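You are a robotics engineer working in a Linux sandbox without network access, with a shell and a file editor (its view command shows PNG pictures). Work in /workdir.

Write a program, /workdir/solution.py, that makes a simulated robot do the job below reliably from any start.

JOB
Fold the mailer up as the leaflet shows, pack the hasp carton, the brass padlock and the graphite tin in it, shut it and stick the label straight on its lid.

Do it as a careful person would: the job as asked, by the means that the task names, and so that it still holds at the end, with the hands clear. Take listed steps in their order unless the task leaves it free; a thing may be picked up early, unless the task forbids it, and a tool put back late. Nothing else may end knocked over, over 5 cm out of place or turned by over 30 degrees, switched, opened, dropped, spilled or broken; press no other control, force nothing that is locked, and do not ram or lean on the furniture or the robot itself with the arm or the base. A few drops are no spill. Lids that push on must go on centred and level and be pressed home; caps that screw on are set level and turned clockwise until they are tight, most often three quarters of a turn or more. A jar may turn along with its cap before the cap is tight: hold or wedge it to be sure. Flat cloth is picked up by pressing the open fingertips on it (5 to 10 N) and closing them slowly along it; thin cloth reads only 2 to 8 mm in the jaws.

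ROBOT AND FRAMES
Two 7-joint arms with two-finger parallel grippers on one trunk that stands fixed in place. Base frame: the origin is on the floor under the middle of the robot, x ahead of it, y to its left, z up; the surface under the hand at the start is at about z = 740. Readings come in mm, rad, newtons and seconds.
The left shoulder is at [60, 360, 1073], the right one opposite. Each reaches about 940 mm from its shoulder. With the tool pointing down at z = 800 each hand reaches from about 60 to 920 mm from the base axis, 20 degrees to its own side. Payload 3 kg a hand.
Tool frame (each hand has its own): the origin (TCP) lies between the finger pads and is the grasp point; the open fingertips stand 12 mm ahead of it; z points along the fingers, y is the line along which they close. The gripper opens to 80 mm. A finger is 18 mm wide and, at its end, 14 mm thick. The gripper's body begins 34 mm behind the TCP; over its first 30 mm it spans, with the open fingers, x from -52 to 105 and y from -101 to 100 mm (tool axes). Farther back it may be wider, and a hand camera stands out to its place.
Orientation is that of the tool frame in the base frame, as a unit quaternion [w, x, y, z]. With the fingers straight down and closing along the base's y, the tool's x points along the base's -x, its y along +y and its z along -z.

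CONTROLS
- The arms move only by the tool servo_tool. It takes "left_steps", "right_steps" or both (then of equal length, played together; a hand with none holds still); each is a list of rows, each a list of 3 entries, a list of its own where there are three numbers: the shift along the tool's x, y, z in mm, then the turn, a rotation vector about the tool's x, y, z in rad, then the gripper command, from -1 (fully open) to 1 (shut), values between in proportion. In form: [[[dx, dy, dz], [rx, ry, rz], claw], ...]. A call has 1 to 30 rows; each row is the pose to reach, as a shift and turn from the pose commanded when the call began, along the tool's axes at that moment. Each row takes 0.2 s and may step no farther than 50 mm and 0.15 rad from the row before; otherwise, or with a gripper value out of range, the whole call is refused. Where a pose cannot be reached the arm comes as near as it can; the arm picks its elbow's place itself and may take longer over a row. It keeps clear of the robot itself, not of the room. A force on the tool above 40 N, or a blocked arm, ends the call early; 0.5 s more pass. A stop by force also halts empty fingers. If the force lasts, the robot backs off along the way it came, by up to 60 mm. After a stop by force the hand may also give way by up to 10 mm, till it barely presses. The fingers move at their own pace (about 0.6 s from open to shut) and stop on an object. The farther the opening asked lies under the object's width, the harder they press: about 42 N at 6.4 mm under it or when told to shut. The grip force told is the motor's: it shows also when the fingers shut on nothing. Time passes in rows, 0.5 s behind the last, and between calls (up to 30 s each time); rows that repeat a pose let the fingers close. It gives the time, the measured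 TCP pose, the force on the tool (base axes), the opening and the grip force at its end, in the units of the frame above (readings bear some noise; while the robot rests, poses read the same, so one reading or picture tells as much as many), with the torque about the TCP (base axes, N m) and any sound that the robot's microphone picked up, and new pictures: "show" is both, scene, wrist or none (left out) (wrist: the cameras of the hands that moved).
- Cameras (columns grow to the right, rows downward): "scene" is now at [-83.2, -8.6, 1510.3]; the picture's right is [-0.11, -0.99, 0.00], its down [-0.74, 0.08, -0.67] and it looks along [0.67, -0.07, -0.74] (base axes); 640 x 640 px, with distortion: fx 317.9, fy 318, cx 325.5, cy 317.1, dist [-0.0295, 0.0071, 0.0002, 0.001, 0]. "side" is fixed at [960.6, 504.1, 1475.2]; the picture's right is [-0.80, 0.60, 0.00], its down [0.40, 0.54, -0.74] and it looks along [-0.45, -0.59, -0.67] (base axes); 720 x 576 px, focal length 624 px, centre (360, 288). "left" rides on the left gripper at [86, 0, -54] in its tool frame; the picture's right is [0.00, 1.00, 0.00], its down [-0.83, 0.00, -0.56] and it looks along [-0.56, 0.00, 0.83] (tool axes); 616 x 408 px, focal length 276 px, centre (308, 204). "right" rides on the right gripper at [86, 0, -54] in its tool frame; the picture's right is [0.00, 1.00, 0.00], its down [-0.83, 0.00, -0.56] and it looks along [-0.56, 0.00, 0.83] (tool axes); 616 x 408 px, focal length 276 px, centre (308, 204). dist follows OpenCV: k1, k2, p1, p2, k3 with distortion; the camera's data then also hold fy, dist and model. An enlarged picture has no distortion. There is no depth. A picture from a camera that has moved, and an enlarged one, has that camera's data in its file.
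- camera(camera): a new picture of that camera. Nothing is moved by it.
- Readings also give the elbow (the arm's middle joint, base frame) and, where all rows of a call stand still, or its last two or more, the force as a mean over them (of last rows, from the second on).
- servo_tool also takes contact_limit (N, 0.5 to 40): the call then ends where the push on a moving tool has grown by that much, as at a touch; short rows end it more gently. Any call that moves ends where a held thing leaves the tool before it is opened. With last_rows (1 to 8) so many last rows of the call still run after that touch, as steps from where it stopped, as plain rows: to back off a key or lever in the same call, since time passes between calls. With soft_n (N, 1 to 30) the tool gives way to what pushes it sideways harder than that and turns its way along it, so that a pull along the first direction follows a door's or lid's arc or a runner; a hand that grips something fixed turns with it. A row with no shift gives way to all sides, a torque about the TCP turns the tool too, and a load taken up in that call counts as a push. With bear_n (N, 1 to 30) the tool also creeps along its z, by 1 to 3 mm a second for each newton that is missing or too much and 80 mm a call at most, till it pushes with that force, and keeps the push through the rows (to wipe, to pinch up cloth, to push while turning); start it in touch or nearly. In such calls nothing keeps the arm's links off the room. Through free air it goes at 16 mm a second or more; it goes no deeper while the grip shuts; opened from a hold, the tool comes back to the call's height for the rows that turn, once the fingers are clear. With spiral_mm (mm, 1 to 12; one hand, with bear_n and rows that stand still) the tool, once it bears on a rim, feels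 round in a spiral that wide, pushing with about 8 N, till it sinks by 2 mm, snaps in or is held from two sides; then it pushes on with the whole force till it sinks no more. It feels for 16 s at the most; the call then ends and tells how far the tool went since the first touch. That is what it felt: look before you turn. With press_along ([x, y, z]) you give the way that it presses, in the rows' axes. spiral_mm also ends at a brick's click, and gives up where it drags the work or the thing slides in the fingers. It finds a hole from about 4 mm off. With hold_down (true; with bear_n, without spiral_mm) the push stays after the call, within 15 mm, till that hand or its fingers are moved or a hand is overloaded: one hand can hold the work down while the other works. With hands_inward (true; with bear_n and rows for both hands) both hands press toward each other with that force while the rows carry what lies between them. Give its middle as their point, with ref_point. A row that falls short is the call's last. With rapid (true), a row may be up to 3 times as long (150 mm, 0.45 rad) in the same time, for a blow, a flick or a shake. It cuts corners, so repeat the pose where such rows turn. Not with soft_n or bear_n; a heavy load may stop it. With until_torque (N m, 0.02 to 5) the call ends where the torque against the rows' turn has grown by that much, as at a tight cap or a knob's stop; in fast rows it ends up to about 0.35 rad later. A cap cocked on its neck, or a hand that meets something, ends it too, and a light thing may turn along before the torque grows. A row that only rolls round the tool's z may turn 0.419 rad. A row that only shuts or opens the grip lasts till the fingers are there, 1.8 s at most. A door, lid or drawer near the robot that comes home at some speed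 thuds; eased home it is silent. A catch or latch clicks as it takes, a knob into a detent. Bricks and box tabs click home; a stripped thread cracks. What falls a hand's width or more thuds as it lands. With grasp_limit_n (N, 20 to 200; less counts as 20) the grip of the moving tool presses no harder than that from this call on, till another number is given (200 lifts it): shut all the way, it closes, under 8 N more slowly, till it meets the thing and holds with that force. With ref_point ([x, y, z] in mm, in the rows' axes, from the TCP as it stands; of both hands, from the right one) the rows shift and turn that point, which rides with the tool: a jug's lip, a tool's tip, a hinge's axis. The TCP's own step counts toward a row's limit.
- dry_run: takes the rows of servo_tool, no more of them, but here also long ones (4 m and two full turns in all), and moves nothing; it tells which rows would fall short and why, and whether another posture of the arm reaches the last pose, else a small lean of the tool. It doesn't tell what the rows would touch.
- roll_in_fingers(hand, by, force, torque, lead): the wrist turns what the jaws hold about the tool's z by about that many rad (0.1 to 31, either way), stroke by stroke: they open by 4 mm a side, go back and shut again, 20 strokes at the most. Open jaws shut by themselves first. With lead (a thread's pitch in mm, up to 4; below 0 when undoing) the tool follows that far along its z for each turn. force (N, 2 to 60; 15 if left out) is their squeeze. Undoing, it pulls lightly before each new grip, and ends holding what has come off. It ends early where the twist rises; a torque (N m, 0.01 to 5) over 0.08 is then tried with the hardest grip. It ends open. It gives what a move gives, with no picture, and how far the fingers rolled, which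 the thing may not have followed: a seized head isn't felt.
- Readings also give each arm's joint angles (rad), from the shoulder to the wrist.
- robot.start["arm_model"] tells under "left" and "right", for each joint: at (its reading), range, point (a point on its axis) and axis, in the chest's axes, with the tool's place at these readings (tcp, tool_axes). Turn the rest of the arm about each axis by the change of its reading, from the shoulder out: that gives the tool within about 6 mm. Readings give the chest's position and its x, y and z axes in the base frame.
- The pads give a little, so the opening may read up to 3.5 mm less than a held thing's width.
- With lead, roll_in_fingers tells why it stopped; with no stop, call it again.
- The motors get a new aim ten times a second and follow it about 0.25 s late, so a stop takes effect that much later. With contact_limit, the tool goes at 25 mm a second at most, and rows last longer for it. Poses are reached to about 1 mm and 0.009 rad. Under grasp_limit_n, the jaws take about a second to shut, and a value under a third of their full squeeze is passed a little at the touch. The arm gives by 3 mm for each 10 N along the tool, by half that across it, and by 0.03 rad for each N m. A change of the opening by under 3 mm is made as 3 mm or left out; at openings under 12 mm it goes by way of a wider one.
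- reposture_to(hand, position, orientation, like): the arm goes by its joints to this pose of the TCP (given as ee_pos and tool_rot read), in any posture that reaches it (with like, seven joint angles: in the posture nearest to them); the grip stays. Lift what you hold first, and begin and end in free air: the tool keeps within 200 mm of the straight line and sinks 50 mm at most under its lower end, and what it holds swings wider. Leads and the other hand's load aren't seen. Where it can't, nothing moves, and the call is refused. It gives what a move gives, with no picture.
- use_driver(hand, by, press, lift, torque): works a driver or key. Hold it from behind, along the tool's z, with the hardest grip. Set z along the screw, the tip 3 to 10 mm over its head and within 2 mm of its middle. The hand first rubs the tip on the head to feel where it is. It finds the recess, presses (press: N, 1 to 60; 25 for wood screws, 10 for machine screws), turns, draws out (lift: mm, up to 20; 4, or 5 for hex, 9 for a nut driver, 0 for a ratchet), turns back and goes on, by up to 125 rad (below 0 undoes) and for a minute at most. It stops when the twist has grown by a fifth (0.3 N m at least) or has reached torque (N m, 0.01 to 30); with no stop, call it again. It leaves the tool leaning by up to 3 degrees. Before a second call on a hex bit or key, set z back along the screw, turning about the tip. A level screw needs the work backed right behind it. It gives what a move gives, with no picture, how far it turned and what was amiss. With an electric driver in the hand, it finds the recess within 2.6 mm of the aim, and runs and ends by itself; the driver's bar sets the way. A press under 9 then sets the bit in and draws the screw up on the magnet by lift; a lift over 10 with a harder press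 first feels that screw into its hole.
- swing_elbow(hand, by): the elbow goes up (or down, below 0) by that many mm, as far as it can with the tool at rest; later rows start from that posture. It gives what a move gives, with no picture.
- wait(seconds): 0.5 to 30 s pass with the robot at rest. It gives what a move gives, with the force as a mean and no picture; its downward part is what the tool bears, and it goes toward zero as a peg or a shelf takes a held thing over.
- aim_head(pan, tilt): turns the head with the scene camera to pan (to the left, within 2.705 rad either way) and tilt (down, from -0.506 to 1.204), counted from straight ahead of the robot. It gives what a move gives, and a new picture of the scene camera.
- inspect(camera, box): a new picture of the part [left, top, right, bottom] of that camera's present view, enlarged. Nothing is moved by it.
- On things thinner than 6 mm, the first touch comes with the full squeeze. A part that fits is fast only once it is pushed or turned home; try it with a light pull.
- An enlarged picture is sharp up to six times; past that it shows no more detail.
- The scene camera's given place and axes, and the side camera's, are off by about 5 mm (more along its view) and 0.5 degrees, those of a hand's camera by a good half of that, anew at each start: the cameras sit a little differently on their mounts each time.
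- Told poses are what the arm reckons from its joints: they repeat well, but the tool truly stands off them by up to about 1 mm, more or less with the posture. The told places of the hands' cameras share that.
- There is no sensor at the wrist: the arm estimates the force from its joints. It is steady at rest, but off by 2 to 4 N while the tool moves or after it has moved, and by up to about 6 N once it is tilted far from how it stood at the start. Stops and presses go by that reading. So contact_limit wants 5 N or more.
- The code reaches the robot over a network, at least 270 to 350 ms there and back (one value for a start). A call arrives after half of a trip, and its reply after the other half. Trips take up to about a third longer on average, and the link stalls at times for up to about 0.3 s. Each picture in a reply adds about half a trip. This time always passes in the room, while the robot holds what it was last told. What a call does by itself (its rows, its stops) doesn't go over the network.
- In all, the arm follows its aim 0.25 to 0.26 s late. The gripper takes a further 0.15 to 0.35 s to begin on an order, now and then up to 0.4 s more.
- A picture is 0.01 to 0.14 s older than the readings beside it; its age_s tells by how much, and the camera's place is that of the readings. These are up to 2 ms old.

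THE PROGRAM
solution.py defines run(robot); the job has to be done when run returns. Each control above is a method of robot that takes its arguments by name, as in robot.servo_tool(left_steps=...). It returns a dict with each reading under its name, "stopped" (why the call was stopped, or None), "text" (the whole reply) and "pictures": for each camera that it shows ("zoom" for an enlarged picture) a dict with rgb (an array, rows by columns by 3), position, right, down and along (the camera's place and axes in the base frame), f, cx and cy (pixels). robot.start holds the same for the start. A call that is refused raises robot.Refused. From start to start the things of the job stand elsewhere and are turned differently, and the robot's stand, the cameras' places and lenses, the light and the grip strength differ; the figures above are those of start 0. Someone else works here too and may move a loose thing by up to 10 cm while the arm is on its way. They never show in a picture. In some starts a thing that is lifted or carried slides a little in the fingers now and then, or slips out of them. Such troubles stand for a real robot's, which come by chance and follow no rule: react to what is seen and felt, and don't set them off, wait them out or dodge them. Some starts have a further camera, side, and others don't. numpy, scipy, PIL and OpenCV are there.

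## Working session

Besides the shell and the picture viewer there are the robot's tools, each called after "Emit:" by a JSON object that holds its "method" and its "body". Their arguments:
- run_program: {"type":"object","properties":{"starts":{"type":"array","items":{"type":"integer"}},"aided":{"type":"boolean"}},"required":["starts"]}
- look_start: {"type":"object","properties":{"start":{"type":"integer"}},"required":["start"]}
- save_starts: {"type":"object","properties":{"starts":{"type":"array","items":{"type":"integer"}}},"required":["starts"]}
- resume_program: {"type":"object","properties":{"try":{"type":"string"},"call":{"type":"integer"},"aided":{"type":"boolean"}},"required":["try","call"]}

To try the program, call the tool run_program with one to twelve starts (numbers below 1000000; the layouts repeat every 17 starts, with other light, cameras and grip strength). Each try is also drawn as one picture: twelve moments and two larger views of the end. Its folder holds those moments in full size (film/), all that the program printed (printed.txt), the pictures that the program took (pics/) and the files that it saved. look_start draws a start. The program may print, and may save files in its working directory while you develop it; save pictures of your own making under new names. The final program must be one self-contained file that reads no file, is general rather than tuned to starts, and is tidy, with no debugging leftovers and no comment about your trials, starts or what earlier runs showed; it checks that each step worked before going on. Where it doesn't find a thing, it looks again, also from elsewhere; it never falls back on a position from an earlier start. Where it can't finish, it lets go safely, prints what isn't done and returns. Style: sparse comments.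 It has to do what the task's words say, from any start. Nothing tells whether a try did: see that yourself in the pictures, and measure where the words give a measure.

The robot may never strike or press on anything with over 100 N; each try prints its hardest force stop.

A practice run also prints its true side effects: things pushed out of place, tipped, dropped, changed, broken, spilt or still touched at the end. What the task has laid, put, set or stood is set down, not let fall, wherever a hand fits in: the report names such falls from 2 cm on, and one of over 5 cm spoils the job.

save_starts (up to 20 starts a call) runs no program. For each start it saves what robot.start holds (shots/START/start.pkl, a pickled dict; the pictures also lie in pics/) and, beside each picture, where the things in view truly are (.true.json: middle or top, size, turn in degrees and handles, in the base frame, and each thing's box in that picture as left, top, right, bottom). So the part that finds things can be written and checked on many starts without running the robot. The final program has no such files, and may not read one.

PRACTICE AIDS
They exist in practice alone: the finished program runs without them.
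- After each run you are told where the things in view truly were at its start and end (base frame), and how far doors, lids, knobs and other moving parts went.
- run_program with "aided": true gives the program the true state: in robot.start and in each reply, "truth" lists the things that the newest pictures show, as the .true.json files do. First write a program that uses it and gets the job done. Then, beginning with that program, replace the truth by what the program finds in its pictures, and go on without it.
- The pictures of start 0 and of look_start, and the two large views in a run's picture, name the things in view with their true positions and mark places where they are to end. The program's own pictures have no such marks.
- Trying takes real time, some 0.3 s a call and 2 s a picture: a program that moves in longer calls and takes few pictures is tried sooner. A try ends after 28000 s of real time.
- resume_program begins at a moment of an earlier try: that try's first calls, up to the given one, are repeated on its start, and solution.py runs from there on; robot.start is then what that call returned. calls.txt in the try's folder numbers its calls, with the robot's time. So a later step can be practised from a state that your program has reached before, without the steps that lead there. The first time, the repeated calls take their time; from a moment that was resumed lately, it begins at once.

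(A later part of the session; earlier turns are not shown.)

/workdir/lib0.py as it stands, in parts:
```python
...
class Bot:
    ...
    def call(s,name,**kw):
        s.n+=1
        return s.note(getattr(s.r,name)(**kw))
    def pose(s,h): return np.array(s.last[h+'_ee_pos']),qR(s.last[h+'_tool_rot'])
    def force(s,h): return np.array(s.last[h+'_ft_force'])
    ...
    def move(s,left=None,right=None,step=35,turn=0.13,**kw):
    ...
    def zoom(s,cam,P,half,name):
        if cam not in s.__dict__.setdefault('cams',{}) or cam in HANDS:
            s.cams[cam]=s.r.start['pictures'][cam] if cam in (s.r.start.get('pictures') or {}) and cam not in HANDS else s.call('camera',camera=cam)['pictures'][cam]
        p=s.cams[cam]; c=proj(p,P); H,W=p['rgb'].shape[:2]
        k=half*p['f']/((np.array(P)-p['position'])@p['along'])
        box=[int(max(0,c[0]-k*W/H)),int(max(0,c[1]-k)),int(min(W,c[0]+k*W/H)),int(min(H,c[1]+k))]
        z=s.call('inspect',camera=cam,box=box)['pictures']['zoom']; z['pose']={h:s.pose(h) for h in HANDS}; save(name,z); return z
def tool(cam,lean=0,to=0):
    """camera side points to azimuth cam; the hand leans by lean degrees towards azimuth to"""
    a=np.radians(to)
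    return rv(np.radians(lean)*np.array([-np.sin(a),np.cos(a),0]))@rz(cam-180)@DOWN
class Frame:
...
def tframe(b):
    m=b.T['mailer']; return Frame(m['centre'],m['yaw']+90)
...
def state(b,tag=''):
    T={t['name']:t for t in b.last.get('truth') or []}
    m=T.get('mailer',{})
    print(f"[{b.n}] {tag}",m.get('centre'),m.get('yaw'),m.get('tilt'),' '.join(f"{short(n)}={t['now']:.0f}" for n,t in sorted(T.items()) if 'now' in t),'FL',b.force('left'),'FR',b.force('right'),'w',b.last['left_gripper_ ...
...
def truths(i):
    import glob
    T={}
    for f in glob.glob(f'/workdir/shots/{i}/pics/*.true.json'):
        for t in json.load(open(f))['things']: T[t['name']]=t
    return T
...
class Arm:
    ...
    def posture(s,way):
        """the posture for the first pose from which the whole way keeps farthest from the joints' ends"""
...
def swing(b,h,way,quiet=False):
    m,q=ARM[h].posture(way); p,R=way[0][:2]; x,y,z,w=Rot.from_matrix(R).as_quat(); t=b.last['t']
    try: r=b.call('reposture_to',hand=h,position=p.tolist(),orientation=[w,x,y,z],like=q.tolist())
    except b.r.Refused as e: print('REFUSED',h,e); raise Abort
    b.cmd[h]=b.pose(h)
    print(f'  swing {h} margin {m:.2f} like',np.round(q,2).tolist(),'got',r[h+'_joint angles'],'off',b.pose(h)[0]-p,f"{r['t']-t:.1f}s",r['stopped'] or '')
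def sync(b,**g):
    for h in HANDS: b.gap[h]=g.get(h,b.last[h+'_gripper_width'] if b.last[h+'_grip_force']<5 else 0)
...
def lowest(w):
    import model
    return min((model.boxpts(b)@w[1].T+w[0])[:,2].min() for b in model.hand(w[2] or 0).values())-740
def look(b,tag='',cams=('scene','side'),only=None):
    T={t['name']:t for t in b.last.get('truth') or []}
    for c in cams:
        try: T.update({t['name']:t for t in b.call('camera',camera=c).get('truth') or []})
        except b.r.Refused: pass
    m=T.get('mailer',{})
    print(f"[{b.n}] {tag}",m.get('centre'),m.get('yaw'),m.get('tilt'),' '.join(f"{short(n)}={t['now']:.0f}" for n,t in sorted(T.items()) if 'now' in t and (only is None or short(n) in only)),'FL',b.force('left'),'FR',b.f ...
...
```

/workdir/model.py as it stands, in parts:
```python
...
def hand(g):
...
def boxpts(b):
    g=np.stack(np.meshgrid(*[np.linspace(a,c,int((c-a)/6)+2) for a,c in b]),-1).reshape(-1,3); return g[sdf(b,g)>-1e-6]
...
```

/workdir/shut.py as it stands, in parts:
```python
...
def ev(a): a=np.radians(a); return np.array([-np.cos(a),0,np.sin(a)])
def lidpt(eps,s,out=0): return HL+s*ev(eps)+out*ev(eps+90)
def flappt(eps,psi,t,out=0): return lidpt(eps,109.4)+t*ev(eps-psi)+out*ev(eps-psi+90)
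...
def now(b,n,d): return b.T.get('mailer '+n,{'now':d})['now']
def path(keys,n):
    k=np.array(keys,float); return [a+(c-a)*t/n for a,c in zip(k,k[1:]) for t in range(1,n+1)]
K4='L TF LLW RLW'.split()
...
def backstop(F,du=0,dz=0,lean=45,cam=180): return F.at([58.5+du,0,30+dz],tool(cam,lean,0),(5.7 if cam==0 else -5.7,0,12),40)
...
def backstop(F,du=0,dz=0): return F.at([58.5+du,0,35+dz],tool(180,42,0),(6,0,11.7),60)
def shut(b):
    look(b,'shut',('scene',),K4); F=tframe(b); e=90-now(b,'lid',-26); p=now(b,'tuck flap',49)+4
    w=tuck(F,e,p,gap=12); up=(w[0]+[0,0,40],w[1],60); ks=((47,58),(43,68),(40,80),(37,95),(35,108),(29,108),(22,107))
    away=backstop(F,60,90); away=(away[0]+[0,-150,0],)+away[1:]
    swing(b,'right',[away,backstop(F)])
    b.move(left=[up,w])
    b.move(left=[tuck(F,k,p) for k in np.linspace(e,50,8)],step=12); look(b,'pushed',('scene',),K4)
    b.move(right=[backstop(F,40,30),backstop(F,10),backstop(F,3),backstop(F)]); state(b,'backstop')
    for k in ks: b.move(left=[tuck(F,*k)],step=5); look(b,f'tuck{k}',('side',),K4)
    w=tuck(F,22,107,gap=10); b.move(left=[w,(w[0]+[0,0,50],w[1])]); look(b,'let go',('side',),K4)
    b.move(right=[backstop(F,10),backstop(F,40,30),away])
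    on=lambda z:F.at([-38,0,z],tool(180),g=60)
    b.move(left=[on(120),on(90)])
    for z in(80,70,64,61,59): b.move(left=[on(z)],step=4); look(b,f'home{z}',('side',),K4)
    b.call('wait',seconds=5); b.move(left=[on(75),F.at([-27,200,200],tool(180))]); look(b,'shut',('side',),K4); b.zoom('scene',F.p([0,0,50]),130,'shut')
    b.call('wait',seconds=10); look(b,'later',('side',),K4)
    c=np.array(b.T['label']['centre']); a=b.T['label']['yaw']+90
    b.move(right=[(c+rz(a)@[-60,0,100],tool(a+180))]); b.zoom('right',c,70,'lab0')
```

```bash
cd /workdir; ./lg | sed -E 's/ (BW|FW|[LR](BE|FE|IW|OW|WT))=[0-9]+//g' | cut -c1-170 | tail -70; ./mont 2 700 shut.png lab0.png
```

```text
[3] start [497, -83, 741] -90 0 LLW=90 L=-26 RLW=88 TF=49 FL [ 0.7 -0.9 0.8] FR [2.7 0.3 0. ] w 39.9 59.7
[4] shut [497, -83, 741] -90 0 LLW=90 L=-26 RLW=88 TF=49 FL [ 0.7 -0.9 0.8] FR [2.7 0.3 0. ] w 39.9 59.7
 swing right margin 0.79 like [0.01, 0.83, 0.24, 1.35, -0.02, 1.69, 0.24] got [0, 0.84, 0.246, 1.34, -0.03, 1.7, 0.243] off [ 0. 0.3 -0.6] 3.6s 
 SHORT left row 14 (row 14: the arm would meet the other arm; short by 11 mm and 0.105 rad)
[6] ABORT [497, -83, 741] -90 0 LLW=90 L=-26 RLW=88 TF=49 FL [ 0.3 -0.1 -0.1] FR [-0.2 -0.9 1.1] w 59.7 59.7 t424
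total calls: 202 423.9 s servo_toolTraceback (most recent call last):
  File "/workdir/./mont", line 17, in <module>
    cv2.imwrite('tmp/a.png',np.vstack(rows))
                            ~~~~~~~~~^^^^^^
    return _nx.concatenate(arrs, 0, dtype=dtype, casting=casting)
           ~~~~~~~~~~~~~~~^^^^^^^^^^^^^^^^^^^^^^^^^^^^^^^^^^^^^^^
ValueError: need at least one array to concatenate
```

View /workdir/tmp/a.png

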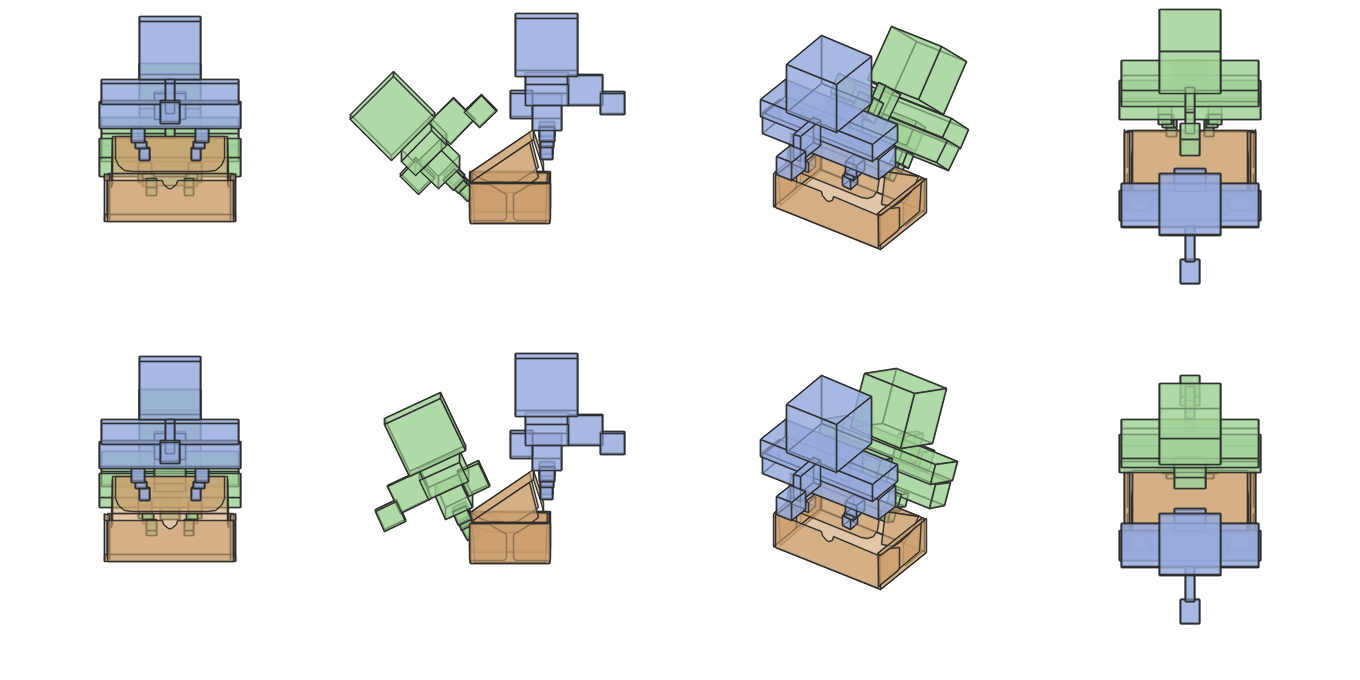

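```bash
cd /workdir && python3 - <<'E'
s=open('shut.py').read()
s=s.replace("away=backstop(F,60,90); away=(away[0]+[0,-150,0],)+away[1:]","away=backstop(F,40,190); away=(away[0]+[0,-290,0],)+away[1:]")
s=s.replace("b.move(right=[backstop(F,40,30),backstop(F,10),backstop(F,3),backstop(F)])","b.move(right=[backstop(F,60,90),backstop(F,40,30),backstop(F,10),backstop(F,3),backstop(F)])").replace("backstop(F,40,30),away]","backstop(F,40,30),backstop(F,60,90),away]")
open('shut.py','w').write(s)
E
```

```text
(no output)
```

Emit:
{"method": "resume_program", "body": {"try": "049_start16", "call": 196, "aided": true}}

```text
start 16: the program ran to its end; ended at 486 s after 47 calls; force stops 0; side effects: none; picture: runs/052_start16/film.png
truly, at the start (base frame, mm): mailer middle [541.0, -78.0, 741.0], turned -81.0 degrees; hasp carton middle [680.0, 253.0, 757.0], turned -69.0 degrees; mailer inside top [545.0, -78.0, 743.0], turned -81.0 degrees; brass padlock middle [613.0, 232.0, 757.0], turned 12.0 degrees; graphite tin middle [749.0, 275.0, 757.0], turned -72.0 degrees; label middle [675.0, -374.0, 816.0], turned -122.0 degrees; mailer right back ear middle [641.0, -179.0, 741.0], turned to 0.0 degrees (shut 90.0, open 0.0); mailer right lid wing middle [725.0, -155.0, 741.0], turned to 0.0 degrees (shut 90.0, open 0.0); mailer right wall top middle [564.0, -231.0, 741.0], turned to 0.0 degrees (shut 90.0, open 0.0); mailer right outer wall middle [559.0, -199.0, 741.0], turned to -0.0 degrees (shut 90.0, open 0.0); mailer right inner wall middle [569.0, -263.0, 741.0], turned to 0.0 degrees (shut 90.0, open 0.0); mailer back wall middle [625.0, -65.0, 741.0], turned to -0.0 degrees (shut 90.0, open 0.0); label feeder middle [725.0, -405.0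, 777.0], turned -122.0 degrees; order board middle [680.0, 253.0, 744.0], turned -72.0 degrees; mailer lid middle [708.0, -53.0, 741.0], turned to -0.0 degrees (shut 90.0, open 0.0); mailer right front ear middle [475.0, -204.0, 741.0], turned to -0.0 degrees (shut 90.0, open 0.0)
truly, at the end (base frame, mm): mailer middle [501.0, -82.0, 741.0], turned -90.0 degrees; hasp carton middle [503.0, -130.0, 751.0], turned 1.0 degrees; mailer inside top [505.0, -82.0, 743.0], turned -90.0 degrees; brass padlock middle [479.0, -37.0, 751.0], turned 91.0 degrees; graphite tin middle [509.0, -85.0, 751.0], turned 0.0 degrees; label middle [675.0, -374.0, 816.0], turned -122.0 degrees; mailer left lid wing middle [527.0, 0.0, 850.0], turned to 89.6 degrees (shut 90.0, open 0.0); label feeder middle [725.0, -405.0, 777.0], turned -122.0 degrees; mailer left wall top middle [502.0, 8.0, 800.0], turned to 86.1 degrees (shut 90.0, open 0.0); mailer tuck flap middle [511.0, -82.0, 904.0], turned to 84.1 degrees (shut 90.0, open 0.0); mailer right lid wing middle [526.0, -165.0, 850.0], turned to 88.3 degrees (shut 90.0, open 0.0); mailer left outer wall middle [502.0, 11.0, 771.0], turned to 89.5 degrees (shut 90.0, open 0.0); mailer left inner wall middle [502.0, 4.0, 771.0], turned to 93.2 degrees (shut 90.0, open 0.0); mailer lid middle [548.0, -82.0, 853.0], turned to 12.8 degrees (shut 90.0, open 0.0); mailer right wall top middle [501.0, -172.0, 800.0], turned to 88.8 degrees (shut 90.0, open 0.0); mailer right outer wall middle [501.0, -176.0, 771.0], turned to 89.5 degrees (shut 90.0, open 0.0)
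truly, parts that move: mailer right back ear turns from 90 (shut) to 0 (open) degrees: 0 at the start, 0 to 0 on the way, 0 at the end; mailer right lid wing turns from 90 (shut) to 0 (open) degrees: 0 at the start, 0 to 88.3 on the way, 88.3 at the end; mailer right wall top turns from 90 (shut) to 0 (open) degrees: 0 at the start, 0 to 88.9 on the way, 88.8 at the end; mailer right outer wall turns from 90 (shut) to 0 (open) degrees: -0 at the start, -0 to 89.5 on the way, 89.5 at the end; mailer right inner wall turns from 90 (shut) to 0 (open) degrees: 0 at the start, 0 to 90.4 on the way, 90.4 at the end; mailer back wall turns from 90 (shut) to 0 (open) degrees: -0 at the start, -0 to 91.3 on the way, 88.2 at the end; mailer lid turns from 90 (shut) to 0 (open) degrees: -0 at the start, -26.3 to 47.3 on the way, 12.8 at the end; mailer right front ear turns from 90 (shut) to 0 (open) degrees: -0 at the start, -0 to 89.5 on the way, 89.5 at the end
```

```bash
cd /workdir; ./lg | sed -E 's/ (BW|FW|[LR](BE|FE|IW|OW|WT))=[0-9]+//g' | cut -c1-170 | tail -70; ./mont 2 700 shut.png lab0.png
```

```text
[3] start [497, -83, 741] -90 0 LLW=90 L=-26 RLW=88 TF=49 FL [ 0.7 -0.9 0.8] FR [2.7 0.3 0. ] w 39.9 59.7
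[4] shut [497, -83, 741] -90 0 LLW=90 L=-26 RLW=88 TF=49 FL [ 0.7 -0.9 0.8] FR [2.7 0.3 0. ] w 39.9 59.7
 swing right margin 0.80 like [-0.01, 0.59, -0.01, 1.48, -0.01, 1.81, -0.02] got [-0.016, 0.585, -0.005, 1.475, -0.01, 1.81, -0.019] off [0.6 0. 0.3] 3.9s 
[8] pushed [497, -83, 741] -90 0 LLW=90 L=38 RLW=88 TF=56 FL [ 1.1 -0.7 2. ] FR [-0.2 0.1 -0.4] w 59.7 59.7
[9] backstop [496, -84, 741] -90 0 LLW=90 L=35 RLW=88 TF=64 FL [-1.2 -0.2 1.4] FR [ 1.6 -1.5 0.2] w 59.7 59.7 t433
[11] tuck(47, 58) [495, -84, 741] -90 0 LLW=90 L=39 RLW=88 TF=68 FL [-0.2 -1.1 2.5] FR [ 1.7 -1.5 0.1] w 59.7 59.7
[13] tuck(43, 68) [495, -84, 741] -90 0 LLW=90 L=43 RLW=88 TF=77 FL [-0.8 -1.5 3. ] FR [ 1.7 -0.3 0.2] w 59.7 59.7
[15] tuck(40, 80) [495, -84, 741] -90 0 LLW=90 L=47 RLW=88 TF=88 FL [-2.6 -1.3 2.6] FR [ 1.5 0.3 -0.3] w 59.7 59.7
[17] tuck(37, 95) [495, -84, 741] -90 0 LLW=90 L=21 RLW=88 TF=73 FL [-0.8 1.6 1.6] FR [ 1. -0.5 0. ] w 59.7 59.7
[19] tuck(35, 108) [495, -84, 741] -90 0 LLW=90 L=22 RLW=88 TF=87 FL [-1.5 0.8 6.1] FR [ 2.1 -0.5 0. ] w 59.7 59.7
[21] tuck(29, 108) [495, -84, 741] -90 0 LLW=90 L=26 RLW=88 TF=100 FL [-2.9 1. 4.7] FR [ 2.6 -0.5 0. ] w 59.7 59.7
[23] tuck(22, 107) [495, -84, 741] -90 0 LLW=90 L=32 RLW=88 TF=120 FL [-2.3 1.8 5.8] FR [ 2.4 -0.5 0. ] w 59.7 59.7
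[25] let go [494, -84, 741] -90 0 LLW=90 L=19 TF=63 FL [ 1. -0.4 -1.1] FR [ 0.7 -1.4 -0.5] w 59.7 59.7
[29] home80 [496, -84, 741] -91 0 LLW=90 L=17 RLW=88 TF=135 FL [-0.8 0.1 3.5] FR [-0.6 -1.5 0.2] w 59.7 59.7
[31] home70 [496, -84, 741] -91 0 LLW=90 L=16 RLW=88 TF=142 FL [-1.3 -0.4 2.9] FR [-0.6 -1.4 0.1] w 59.7 59.7
[33] home64 [496, -84, 741] -91 0 LLW=90 L=16 TF=145 FL [-1.1 1.8 3.4] FR [-0.6 -1.3 0.2] w 59.7 59.7
[35] home61 [496, -84, 741] -91 0 LLW=90 L=15 TF=146 FL [-0.9 1.4 2.3] FR [-0.5 -1.5 0.2] w 59.7 59.7
[37] home59 [496, -84, 741] -90 0 L=9 TF=137 FL [-0.6 0.6 1.4] FR [-0.6 -1.2 0.2] w 59.7 59.7
[40] shut [501, -82, 741] -90 0 LLW=90 L=13 RLW=88 TF=84 FL [ 1. -0.1 -0.9] FR [-1.3 -0.5 -0.3] w 59.7 59.7
[44] later [501, -82, 741] -90 0 LLW=90 L=13 RLW=88 TF=84 FL [ 1.2 -0.5 -1.1] FR [-0.7 -0.6 0. ] w 59.7 59.7
MARK shut 47
total calls: 243 485.7 s inspect
```

```bash
cd /workdir
cat >> shut.py <<'E'
def vee(F,eps,psi,g=50,lean=None,t=30,gap=0,v=0):
    """left hand: front finger on the flap, back finger on the lid"""
    a=flappt(eps,psi,t,1.5+gap)
    if lean is None: lean=eps+np.degrees(np.arcsin((a-lidpt(eps,0,1.5))@ev(eps+90)/g))
    R=ry(lean)@tool(90); j=-np.sign(R[0,1]); k=np.clip((eps-psi-lean)/15+.5,0,1)
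    return F.at(a+v*Y,R,(0,j*(g/2+13.3*k),12),g)
def backstop(F,du=0,dz=0,v=0,cam=180,lean=42,g=80): return F.at([59+du,v,35+dz],tool(cam,lean,0),(6 if cam else -6,0,11.7),g)
E
cat > tmp/c1.py <<'E'
import sys; sys.path.insert(0,'/workdir')
from shut import *; import model
F=Frame([0,0],0); F.c=np.zeros(3)
def hh(a,b):
    (p,R,g),(p2,R2,g2)=a,b
    return min((model.sdf(b2,(model.boxpts(x)@R.T+p-p2)@R2).min(),m+'-'+m2) for m,x in model.hand(g).items() for m2,b2 in model.hand(g2).items() if m[:3] not in('tip','str') and m2[:3] not in('tip','str'))
ks=((45,56),(41,68),(38,80),(36,95),(34,108),(28,108),(21,106))
for g in(40,50,60):
  print(g,[int(np.degrees(np.arcsin(vee(F,*k,g)[1][0,2]))) for k in ks])
  for cam,lean,v1,v2 in((0,30,0,0),(0,36,0,0),(0,33,20,-25),(180,42,25,-25),(180,50,25,-25),(180,42,45,-35)):
    bs=backstop(F,0,0,v2,cam,lean); r=[hh(vee(F,*k,g,v=v1),bs) for k in ks]
    print('  ',cam,lean,v1,v2,[int(x[0]) for x in r],min(r)[1],int(lowest(bs)+740))
E
python3 tmp/c1.py
```

```text
40 [-5, 4, 12, 15, 15, 21, 29]
   0 30 0 0 [14, 28, 36, 36, 28, 34, 43] body-link7 27
   0 36 0 0 [27, 40, 46, 44, 35, 42, 52] body-link7 15
   0 33 20 -25 [21, 34, 43, 41, 33, 38, 48] body-link7 22
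   180 42 25 -25 [16, 16, 16, 16, 16, 16, 16] body-cam 24
   180 50 25 -25 [16, 16, 17, 17, 16, 16, 20] body-cam 23
   180 42 45 -35 [43, 46, 46, 46, 43, 46, 46] body-link7 24
50 [-14, -5, 0, 3, 3, 9, 16]
   0 30 0 0 [0, 8, 12, 11, 7, 8, 13] body-link7 27
   0 36 0 0 [10, 14, 17, 14, 9, 12, 22] body-dark 15
   0 33 20 -25 [6, 14, 16, 13, 8, 10, 18] body-link7 22
   180 42 25 -25 [16, 16, 16, 13, 8, 8, 10] body2-cam 24
   180 50 25 -25 [14, 16, 16, 14, 8, 10, 16] body2-cam 23
   180 42 45 -35 [29, 33, 34, 31, 26, 35, 37] dark-cam 24
60 [-19, -12, -7, -4, -3, 2, 9]
   0 30 0 0 [-9, -1, 0, 0, -3, -2, -1] body-link7 27
   0 36 0 0 [0, 1, 1, 0, -4, -2, 3] body-dark 15
   0 33 20 -25 [-3, 2, 2, 2, 0, 2, 2] body-link7 22
   180 42 25 -25 [13, 10, 7, 6, 6, 6, 6] body2-cam 24
   180 50 25 -25 [7, 7, 6, 6, 6, 6, 6] body2-cam 23
   180 42 45 -35 [17, 22, 22, 20, 15, 23, 33] body-body2 24
```

```bash
cd /workdir && cat >> shut.py <<'E'
def backstop(F,du=0,dz=0): return F.at([59+du,0,42+dz],tool(0,36,0),(-6,0,11.7),50)
def shut(b):
    look(b,'shut',('scene',),K4); F=tframe(b); e=90-now(b,'lid',-26); p=now(b,'tuck flap',49)+5
    w=vee(F,e,p,40,8,gap=12); up=(w[0]+[0,0,40],w[1],40); ks=((45,58),(41,68),(38,80),(36,95),(34,108),(28,108),(21,106))
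    away=backstop(F,40,190); away=(away[0]+[0,-290,0],)+away[1:]
    swing(b,'right',[away,backstop(F)])
    b.move(left=[up,w])
    b.move(left=[vee(F,k,p,40,8) for k in np.linspace(e,55,8)]+[vee(F,*ks[0],40)],step=12); look(b,'pushed',('side',),K4)
    b.move(right=[backstop(F,60,90),backstop(F,40,30),backstop(F,10),backstop(F,3),backstop(F)]); state(b,'backstop')
    for k in ks[1:]: b.move(left=[vee(F,*k,40)],step=5); look(b,f'tuck{k}',('side',),K4)
    w=vee(F,21,106,40); b.move(left=[(w[0],w[1],64)]*2); b.move(left=[(w[0]+[-10,0,50],w[1])]); look(b,'let go',('side',),K4)
    b.move(right=[backstop(F,10),backstop(F,40,30),backstop(F,60,90),away])
    on=lambda z:F.at([-38,0,z],tool(180),g=60)
    b.move(left=[on(130),on(95)])
    for z in(80,70,64,61,59): b.move(left=[on(z)],step=4); look(b,f'home{z}',('side',),K4)
    b.call('wait',seconds=5); b.move(left=[on(75),F.at([-27,200,200],tool(180))]); look(b,'shut',('side',),K4); b.zoom('scene',F.p([0,0,50]),130,'shut')
    b.call('wait',seconds=10); look(b,'later',('side',),K4)
E
```

```text
(no output)
```

Emit:
{"method": "resume_program", "body": {"try": "049_start16", "call": 196, "aided": true}}

```text
start 16: the program ran to its end; ended at 437 s after 9 calls; force stops 0; side effects: lo box lid is still touched; lo box flap is still touched; picture: runs/053_start16/film.png
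truly, at the start (base frame, mm): mailer middle [541.0, -78.0, 741.0], turned -81.0 degrees; hasp carton middle [680.0, 253.0, 757.0], turned -69.0 degrees; mailer inside top [545.0, -78.0, 743.0], turned -81.0 degrees; brass padlock middle [613.0, 232.0, 757.0], turned 12.0 degrees; graphite tin middle [749.0, 275.0, 757.0], turned -72.0 degrees; label middle [675.0, -374.0, 816.0], turned -122.0 degrees; mailer right back ear middle [641.0, -179.0, 741.0], turned to 0.0 degrees (shut 90.0, open 0.0); mailer right lid wing middle [725.0, -155.0, 741.0], turned to 0.0 degrees (shut 90.0, open 0.0); mailer right wall top middle [564.0, -231.0, 741.0], turned to 0.0 degrees (shut 90.0, open 0.0); mailer right outer wall middle [559.0, -199.0, 741.0], turned to -0.0 degrees (shut 90.0, open 0.0); mailer right inner wall middle [569.0, -263.0, 741.0], turned to 0.0 degrees (shut 90.0, open 0.0); mailer back wall middle [625.0, -65.0, 741.0], turned to -0.0 degrees (shut 90.0, open 0.0); label feeder middle [725.0, -405.0, 777.0], turned -122.0 degrees; order board middle [680.0, 253.0, 744.0], turned -72.0 degrees; mailer lid middle [708.0, -53.0, 741.0], turned to -0.0 degrees (shut 90.0, open 0.0); mailer right front ear middle [475.0, -204.0, 741.0], turned to -0.0 degrees (shut 90.0, open 0.0)
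truly, at the end (base frame, mm): mailer middle [497.0, -83.0, 741.0], turned -90.0 degrees; hasp carton middle [500.0, -131.0, 751.0], turned 1.0 degrees; mailer inside top [501.0, -83.0, 743.0], turned -90.0 degrees; brass padlock middle [475.0, -38.0, 751.0], turned 91.0 degrees; graphite tin middle [505.0, -86.0, 751.0], turned 0.0 degrees; label middle [675.0, -374.0, 816.0], turned -122.0 degrees; mailer tuck flap middle [450.0, -83.0, 872.0], turned to 57.7 degrees (shut 90.0, open 0.0); mailer back wall middle [553.0, -83.0, 771.0], turned to 91.3 degrees (shut 90.0, open 0.0); mailer lid middle [513.0, -83.0, 839.0], turned to 43.4 degrees (shut 90.0, open 0.0); mailer left lid wing middle [498.0, -1.0, 824.0], turned to 89.6 degrees (shut 90.0, open 0.0); mailer right lid wing middle [498.0, -166.0, 824.0], turned to 88.3 degrees (shut 90.0, open 0.0); mailer front wall middle [441.0, -84.0, 770.0], turned to 90.4 degrees (shut 90.0, open 0.0); mailer left inner wall middle [497.0, 3.0, 771.0], turned to 93.2 degrees (shut 90.0, open 0.0); mailer left wall top middle [497.0, 7.0, 800.0], turned to 86.1 degrees (shut 90.0, open 0.0); mailer right inner wall middle [497.0, -170.0, 771.0], turned to 90.4 degrees (shut 90.0, open 0.0); mailer right wall top middle [497.0, -174.0, 800.0], turned to 88.8 degrees (shut 90.0, open 0.0)
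truly, parts that move: mailer right back ear turns from 90 (shut) to 0 (open) degrees: 0 at the start, 0 to 0 on the way, 0 at the end; mailer right lid wing turns from 90 (shut) to 0 (open) degrees: 0 at the start, 0 to 88.3 on the way, 88.3 at the end; mailer right wall top turns from 90 (shut) to 0 (open) degrees: 0 at the start, 0 to 88.9 on the way, 88.8 at the end; mailer right outer wall turns from 90 (shut) to 0 (open) degrees: -0 at the start, -0 to 89.5 on the way, 89.5 at the end; mailer right inner wall turns from 90 (shut) to 0 (open) degrees: 0 at the start, 0 to 90.4 on the way, 90.4 at the end; mailer back wall turns from 90 (shut) to 0 (open) degrees: -0 at the start, -0 to 91.3 on the way, 91.3 at the end; mailer lid turns from 90 (shut) to 0 (open) degrees: -0 at the start, -26.3 to 43.5 on the way, 43.4 at the end; mailer right front ear turns from 90 (shut) to 0 (open) degrees: -0 at the start, -0 to 89.5 on the way, 89.5 at the end
```

```bash
cd /workdir; ./lg | sed -E 's/ (BW|FW|[LR](BE|FE|IW|OW|WT))=[0-9]+//g' | cut -c1-170 | tail -70; ./mont 2 700 shut.png runs/052_start16/lab0.png
```

```text
[3] start [497, -83, 741] -90 0 LLW=90 L=-26 RLW=88 TF=49 FL [ 0.7 -0.9 0.8] FR [2.7 0.3 0. ] w 39.9 59.7
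[4] shut [497, -83, 741] -90 0 LLW=90 L=-26 RLW=88 TF=49 FL [ 0.7 -0.9 0.8] FR [2.7 0.3 0. ] w 39.9 59.7
 swing right margin 0.50 like [-0.06, 0.49, 0.05, 1.59, -0.03, 1.69, -3.14] got [-0.094, 0.497, 0.089, 1.585, -0.042, 1.691, -3.136] off [ 0.1 -0.3 -0.2] 8.1s 
[8] pushed [497, -83, 741] -90 0 LLW=90 L=43 RLW=88 TF=57 FL [ 1.2 -0.1 1. ] FR [-0.7 -1.4 0.3] w 39.9 59.7
 SHORT right row 13 (row 13: the arm would meet the other arm; short by 9 mm and 0 rad)
[9] ABORT [497, -83, 741] -90 0 LLW=90 L=43 RLW=88 TF=58 FL [1.9 0.7 0.8] FR [-0.2 -0.9 -1.3] w 39.9 49.8 t436
total calls: 205 436.4 s servo_tool
```

View /workdir/tmp/a.png

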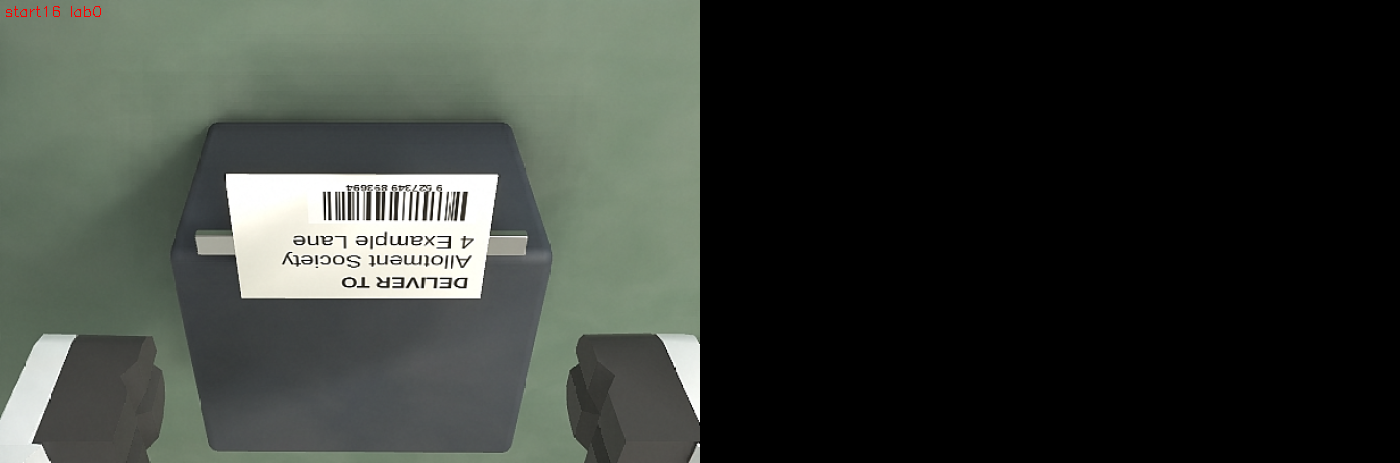

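```bash
cd /workdir && python3 - <<'E'
s=open('shut.py').read()
i=s.rindex("def backstop"); t=s[i:]
t=t.replace("def backstop(F,du=0,dz=0): return F.at([59+du,0,42+dz],tool(0,36,0),(-6,0,11.7),50)","def backstop(F,du=0,dz=0,dv=0,lean=38): return F.at([59+du,dv,46+dz],tool(0,lean,0),(-6,0,11.7),50)")
t=t.replace("    b.move(right=[backstop(F,60,90),backstop(F,40,30),backstop(F,10),backstop(F,3),backstop(F)]); state(b,'backstop')",
"""    b.move(left=[vee(F,*ks[1],40)],step=5)
    for way in([(70,60,-140),(60,20,0),(10,0),(0,0)],[(40,60,-140),(20,10,-60),(10,0),(0,0)]):
        print(dry(b,right=[backstop(F,*k) for k in way])['text'][:400])
    b.move(right=[backstop(F,40,80,-160),backstop(F,20,10,-60),backstop(F,10),backstop(F,3),backstop(F)]); state(b,'backstop')""")
t=t.replace("backstop(F,10),backstop(F,40,30),backstop(F,60,90),away]","backstop(F,10),backstop(F,20,10,-60),backstop(F,40,80,-160),away]")
open('shut.py','w').write(s[:i]+t)
E
```

```text
(no output)
```

Emit:
{"method": "resume_program", "body": {"try": "049_start16", "call": 196, "aided": true}}

```text
start 16: the program ran to its end; ended at 488 s after 46 calls; force stops 0; side effects: none; picture: runs/054_start16/film.png
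truly, at the start (base frame, mm): mailer middle [541.0, -78.0, 741.0], turned -81.0 degrees; hasp carton middle [680.0, 253.0, 757.0], turned -69.0 degrees; mailer inside top [545.0, -78.0, 743.0], turned -81.0 degrees; brass padlock middle [613.0, 232.0, 757.0], turned 12.0 degrees; graphite tin middle [749.0, 275.0, 757.0], turned -72.0 degrees; label middle [675.0, -374.0, 816.0], turned -122.0 degrees; mailer right back ear middle [641.0, -179.0, 741.0], turned to 0.0 degrees (shut 90.0, open 0.0); mailer right lid wing middle [725.0, -155.0, 741.0], turned to 0.0 degrees (shut 90.0, open 0.0); mailer right wall top middle [564.0, -231.0, 741.0], turned to 0.0 degrees (shut 90.0, open 0.0); mailer right outer wall middle [559.0, -199.0, 741.0], turned to -0.0 degrees (shut 90.0, open 0.0); mailer right inner wall middle [569.0, -263.0, 741.0], turned to 0.0 degrees (shut 90.0, open 0.0); mailer back wall middle [625.0, -65.0, 741.0], turned to -0.0 degrees (shut 90.0, open 0.0); label feeder middle [725.0, -405.0, 777.0], turned -122.0 degrees; order board middle [680.0, 253.0, 744.0], turned -72.0 degrees; mailer lid middle [708.0, -53.0, 741.0], turned to -0.0 degrees (shut 90.0, open 0.0); mailer right front ear middle [475.0, -204.0, 741.0], turned to -0.0 degrees (shut 90.0, open 0.0)
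truly, at the end (base frame, mm): mailer middle [498.0, -84.0, 741.0], turned -90.0 degrees; hasp carton middle [501.0, -132.0, 751.0], turned 2.0 degrees; mailer inside top [502.0, -84.0, 743.0], turned -90.0 degrees; brass padlock middle [476.0, -38.0, 751.0], turned 92.0 degrees; graphite tin middle [507.0, -87.0, 751.0], turned 1.0 degrees; label middle [675.0, -374.0, 816.0], turned -122.0 degrees; mailer left wall top middle [498.0, 7.0, 800.0], turned to 86.1 degrees (shut 90.0, open 0.0); mailer left outer wall middle [498.0, 10.0, 771.0], turned to 89.5 degrees (shut 90.0, open 0.0); mailer left lid wing middle [498.0, -1.0, 777.0], turned to 89.6 degrees (shut 90.0, open 0.0); mailer left front ear middle [466.0, 6.0, 769.0], turned to 89.5 degrees (shut 90.0, open 0.0); mailer left inner wall middle [498.0, 3.0, 771.0], turned to 93.2 degrees (shut 90.0, open 0.0); label feeder middle [725.0, -405.0, 777.0], turned -122.0 degrees; mailer lid middle [499.0, -84.0, 799.0], turned to 90.4 degrees (shut 90.0, open 0.0); mailer tuck flap middle [445.0, -84.0, 772.0], turned to 89.1 degrees (shut 90.0, open 0.0); mailer front wall middle [442.0, -84.0, 770.0], turned to 89.5 degrees (shut 90.0, open 0.0); mailer back wall middle [555.0, -83.0, 771.0], turned to 90.5 degrees (shut 90.0, open 0.0)
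truly, parts that move: mailer right back ear turns from 90 (shut) to 0 (open) degrees: 0 at the start, 0 to 0 on the way, 0 at the end; mailer right lid wing turns from 90 (shut) to 0 (open) degrees: 0 at the start, 0 to 88.9 on the way, 88.9 at the end; mailer right wall top turns from 90 (shut) to 0 (open) degrees: 0 at the start, 0 to 88.9 on the way, 88.8 at the end; mailer right outer wall turns from 90 (shut) to 0 (open) degrees: -0 at the start, -0 to 89.5 on the way, 89.5 at the end; mailer right inner wall turns from 90 (shut) to 0 (open) degrees: 0 at the start, 0 to 90.4 on the way, 90.4 at the end; mailer back wall turns from 90 (shut) to 0 (open) degrees: -0 at the start, -0 to 91.3 on the way, 90.5 at the end; mailer lid turns from 90 (shut) to 0 (open) degrees: -0 at the start, -26.3 to 90.4 on the way, 90.4 at the end; mailer right front ear turns from 90 (shut) to 0 (open) degrees: -0 at the start, -0 to 89.5 on the way, 89.5 at the end
```

```bash
cd /workdir; ./lg | sed -E 's/ (BW|FW|[LR](BE|FE|IW|OW|WT))=[0-9]+//g' | cut -c1-200 | tail -70; ./mont 2 700 shut.png 'film/11*.png'
```

```text
[3] start [497, -83, 741] -90 0 LLW=90 L=-26 RLW=88 TF=49 FL [ 0.7 -0.9 0.8] FR [2.7 0.3 0. ] w 39.9 59.7
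[4] shut [497, -83, 741] -90 0 LLW=90 L=-26 RLW=88 TF=49 FL [ 0.7 -0.9 0.8] FR [2.7 0.3 0. ] w 39.9 59.7
 swing right margin 0.51 like [-0.07, 0.52, 0.06, 1.54, -0.04, 1.74, -3.14] got [-0.091, 0.522, 0.089, 1.539, -0.044, 1.745, -3.136] off [0.2 0. 0.1] 8.1s 
[8] pushed [497, -83, 741] -90 0 LLW=90 L=43 RLW=88 TF=57 FL [ 1.4 -0.4 1. ] FR [-0.1 0.1 0.3] w 39.9 59.7
every row is in reach
every row is in reach
[12] backstop [497, -83, 741] -90 0 LLW=90 L=48 RLW=88 TF=67 FL [0.1 0.1 1.9] FR [-0.1 -0.8 0.4] w 39.9 49.8 t438
[14] tuck(41, 68) [497, -83, 741] -90 0 LLW=90 L=48 RLW=88 TF=67 FL [0.2 0.4 2. ] FR [-0.2 -0.7 0.2] w 39.9 49.8
[16] tuck(38, 80) [498, -84, 741] -90 0 LLW=90 L=51 RLW=88 TF=79 FL [0.2 0.2 3. ] FR [ 1.5 -0.6 -0.1] w 39.9 49.8
[18] tuck(36, 95) [498, -83, 741] -90 0 LLW=90 L=53 RLW=88 TF=91 FL [-2.5 0.1 2.4] FR [ 1.6 -0.7 -0.1] w 40.3 49.8
[20] tuck(34, 108) [498, -83, 741] -90 0 LLW=90 L=55 RLW=88 TF=104 FL [-4.3 0.5 2.4] FR [ 2.1 -0.6 -0.5] w 40.3 49.8
[22] tuck(28, 108) [498, -83, 741] -90 0 LLW=90 L=61 RLW=88 TF=104 FL [-2.6 0.7 2.9] FR [ 2.6 -0.5 -0.3] w 40.3 49.8
[24] tuck(21, 106) [498, -83, 741] -90 0 LLW=90 L=67 RLW=88 TF=104 FL [-0.2 0.5 1.1] FR [ 2.3 -0.6 -0.2] w 40.3 49.8
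[27] let go [498, -83, 741] -90 0 LLW=90 L=67 RLW=88 TF=104 FL [-0.1 1.1 -0.6] FR [ 1.5 -1.3 -0.5] w 64 49.8
[31] home80 [498, -84, 741] -90 0 LLW=90 L=79 RLW=89 TF=98 FL [1.6 1.1 1.8] FR [-1. -0.6 -0.6] w 60.1 49.8
[33] home70 [498, -84, 741] -90 0 LLW=90 L=84 RLW=89 TF=95 FL [ 0.2 -1.1 2.1] FR [-0.9 -0.5 -0.6] w 60.1 49.8
[35] home64 [498, -84, 741] -90 0 LLW=90 L=88 RLW=89 TF=92 FL [-0.8 0.9 -1.2] FR [-1.1 -0.5 -0.7] w 60.1 49.8
[37] home61 [498, -84, 741] -90 0 LLW=90 L=89 RLW=89 TF=90 FL [ 0.3 -0.5 0.6] FR [-1. -0.5 -0.7] w 60.1 49.8
[39] home59 [498, -84, 741] -90 0 LLW=90 L=90 RLW=89 TF=89 FL [ 0.7 -1. 2. ] FR [-1. -0.6 -0.6] w 60.1 49.8
[42] shut [498, -84, 741] -90 0 LLW=90 L=90 TF=89 FL [ 0.1 0.3 -0.7] FR [ 0.3 -0.2 -0.5] w 60.1 49.8
[46] later [498, -84, 741] -90 0 LLW=90 L=90 TF=89 FL [-0.6 0.3 0. ] FR [-0.3 -0.4 -0.3] w 60.1 49.8
MARK shut 46
total calls: 242 487.6 s camera
```

View /workdir/tmp/a.png

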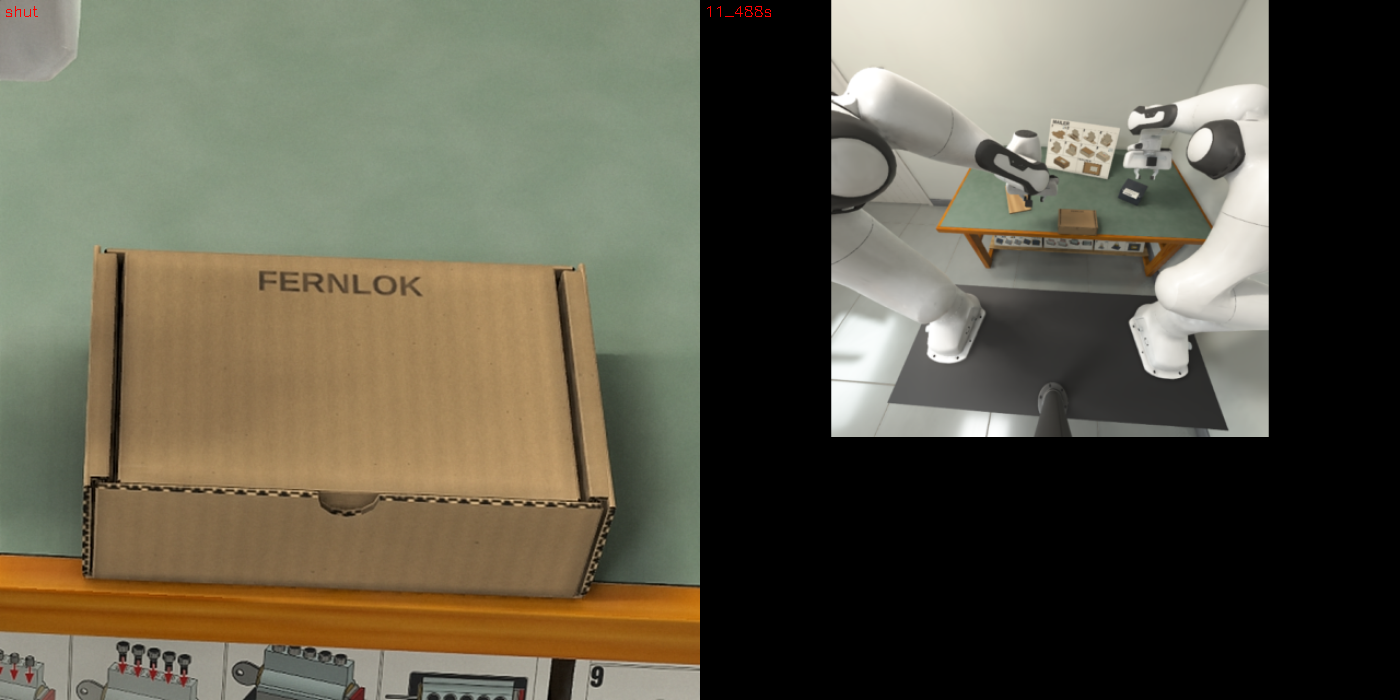

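```bash
cd /workdir
cat > label.py <<'E'
from shut import *
def hold(G,x,z,beta,g,cam=90,y=0): return G.at([x,y,z],tool(cam,90-beta,180),g=g)
def dab(F,u,v,z,g=30,lean=30): return F.at([u,v,z],tool(0,lean,0),(-5.7,0,12),g)
def shot(b,n):
    P=b.pose('right'); b.zoom('right',P[0]+P[1]@[0,0,15],45,n); t=b.last.get('truth'); print(n,b.T['label']['centre'],b.T['label']['yaw'],b.T['label']['tilt'],b.force('right'),b.force('left'),b.last['right_gripper_width'])
def label(b,B=42):
    look(b,'label',('scene',),''); F=tframe(b); t=b.T['label']; G=Frame(t['centre'],t['yaw']+90); V=-20
    best=[]
    for cam in(90,-90):
        way=[hold(G,-60,130,B,24,cam),hold(G,-9,76,B,24,cam),hold(G,-50,150,B,0,cam),hold(F,-10,130,B,0,cam,V),hold(F,-6,72,B,0,cam,V)]
        best.append((ARM['right'].posture(way)[0],cam,way))
    print([x[:2] for x in best]); _,cam,way=max(best,key=lambda x:x[0])
    swing(b,'right',way)
    b.move(right=[hold(G,-45,76,B,24,cam),hold(G,-25,76,B,24,cam)]); shot(b,'l0')
    b.move(right=[hold(G,-9,76,B,24,cam)],step=6); shot(b,'l1')
    b.move(right=[hold(G,-9,76,B,0,cam)]); shot(b,'l2')
    b.move(right=[hold(G,-10,84,B,0,cam)],step=3); shot(b,'l3')
    b.move(right=[hold(G,-8,94,B,0,cam)],step=3); shot(b,'l4')
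    b.move(right=[hold(G,-8,115,B,0,cam)],step=3); shot(b,'l5')
    b.move(right=way[2:4]+[hold(F,-2,95,B,0,cam,V)]); shot(b,'l6'); b.zoom('scene',F.p([0,V,60]),70,'s0')
    for i,(u,z) in enumerate(((0,85),(-3,79),(-5,73))): b.move(right=[hold(F,u,z,B,0,cam,V)],step=3); shot(b,f'l{7+i}')
    b.move(right=[hold(F,-5,73,B,14,cam,V)]*3); shot(b,'l10')
    for i,(u,z) in enumerate(((-10,79),(-16,79),(-24,79),(-40,85))): b.move(right=[hold(F,u,z,B,14,cam,V)],step=3); shot(b,f'l{11+i}')
    b.move(right=[hold(F,-40,150,B,14,cam,-250)]); b.zoom('scene',F.p([0,V,60]),70,'s1'); b.zoom('side',F.p([0,V,60]),70,'s2')
    on=lambda u,z:F.at([u,V,z],tool(180),g=36)
    for u in(18,2,-14):
        b.move(left=[on(u,80),on(u,66)]); b.move(left=[on(u,54)],step=3,contact_limit=6); print(F.inv(b.pose('left')[0]),b.force('left')); b.move(left=[on(u,80)]); look(b,'dab',('scene',),K4)
    b.move(left=[F.at([-27,200,200],tool(180))]); b.zoom('scene',F.p([0,V,60]),70,'s3'); print(b.T['label'])
E
cat > solution.py <<'E'
import sys; sys.path.insert(0,'/workdir')
from label import *
@dev
def run(b):
    sync(b); label(b)
E
cat > tmp/c2.py <<'E'
import sys; sys.path.insert(0,'/workdir')
from label import *
E=[347,391,332,343,389,332,401,382,336,341,445,390,285,382,341,339,419]
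for i in range(17):
    T=truths(i); t=T['label']; G=Frame(t['centre'],t['yaw']+90); m=T['mailer']; F=Frame([E[i]+78,m['centre'][1]],0); o=[]
    for B in(42,55):
      for cam in(90,-90):
        way=[hold(G,-45,76,B,24,cam),hold(G,-9,76,B,24,cam),hold(G,-20,130,B,0,cam),hold(F,-10,130,B,0,cam,-20),hold(F,-6,72,B,0,cam,-20),hold(F,-40,80,B,0,cam,-20)]
        k,q=ARM['right'].posture(way); o.append(f'{k:5.2f}({q[4]:4.1f})')
    print(i,t['centre'][:2],G.yaw,F.c[:2],*o)
E
python3 tmp/c2.py
```

```text
0 [560.0, -371.0] -15.0 [425. -24.]  0.17(-2.7)  0.18(-2.7)  0.37(-2.5)  0.39(-2.5)
1 [607.0, -278.0] 7.0 [469.  39.] -0.00( 2.9)  0.17( 2.7) -0.00(-0.2)  0.35(-2.5)
2 [518.0, -470.0] 19.0 [410. -60.] -0.41(-0.6) -0.04(-0.6)  0.00(-1.0)  0.34(-2.2)
3 [571.0, -422.0] 32.0 [421. -64.]  0.04(-2.8) -0.01(-0.1)  0.30( 1.7)  0.16(-1.5)
4 [567.0, -361.0] -25.0 [467. -49.]  0.48(-2.4)  0.47(-2.4)  0.52(-2.1)  0.52(-2.1)
5 [507.0, -338.0] -19.0 [410. -32.]  0.29(-2.5)  0.29(-2.5)  0.39(-2.4)  0.39(-2.4)
6 [523.0, -520.0] -11.0 [ 479. -155.] -0.15(-2.9)  0.15( 2.7)  0.20( 2.6)  0.24( 2.3)
7 [600.0, -377.0] -28.0 [ 460. -132.]  0.31(-2.3)  0.31(-2.3)  0.39(-2.0)  0.42( 2.2)
8 [478.0, -403.0] -26.0 [414. -55.]  0.21(-2.5)  0.20(-2.5)  0.31(-2.4)  0.31(-2.4)
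9 [539.0, -468.0] -31.0 [ 419. -142.]  0.20(-2.6)  0.20(-2.6)  0.34( 2.4)  0.32( 2.4)
10 [565.0, -455.0] 23.0 [ 523. -125.]  0.01(-2.8)  0.14(-2.7)  0.26( 1.9)  0.04( 0.0)
11 [556.0, -448.0] -18.0 [ 468. -133.]  0.01( 2.8)  0.09( 2.8)  0.21( 2.6)  0.44( 2.4)
12 [461.0, -478.0] -12.0 [ 363. -176.] -0.69( 2.9) -0.01( 2.9) -0.01(-2.9)  0.15( 2.5)
13 [620.0, -217.0] -34.0 [460. -19.]  0.53(-1.5)  0.53(-1.6)  0.56(-1.2)  0.56(-1.3)
14 [556.0, -499.0] 12.0 [ 419. -208.] -0.00( 2.3)  0.02( 2.5)  0.07( 2.0)  0.11(-2.3)
15 [470.0, -381.0] -35.0 [417. -25.]  0.21(-2.2)  0.21(-2.2)  0.26(-2.1)  0.25(-2.1)
16 [675.0, -374.0] -32.0 [497. -78.]  0.49(-2.1)  0.49(-2.1)  0.55(-1.7)  0.55(-1.7)
```

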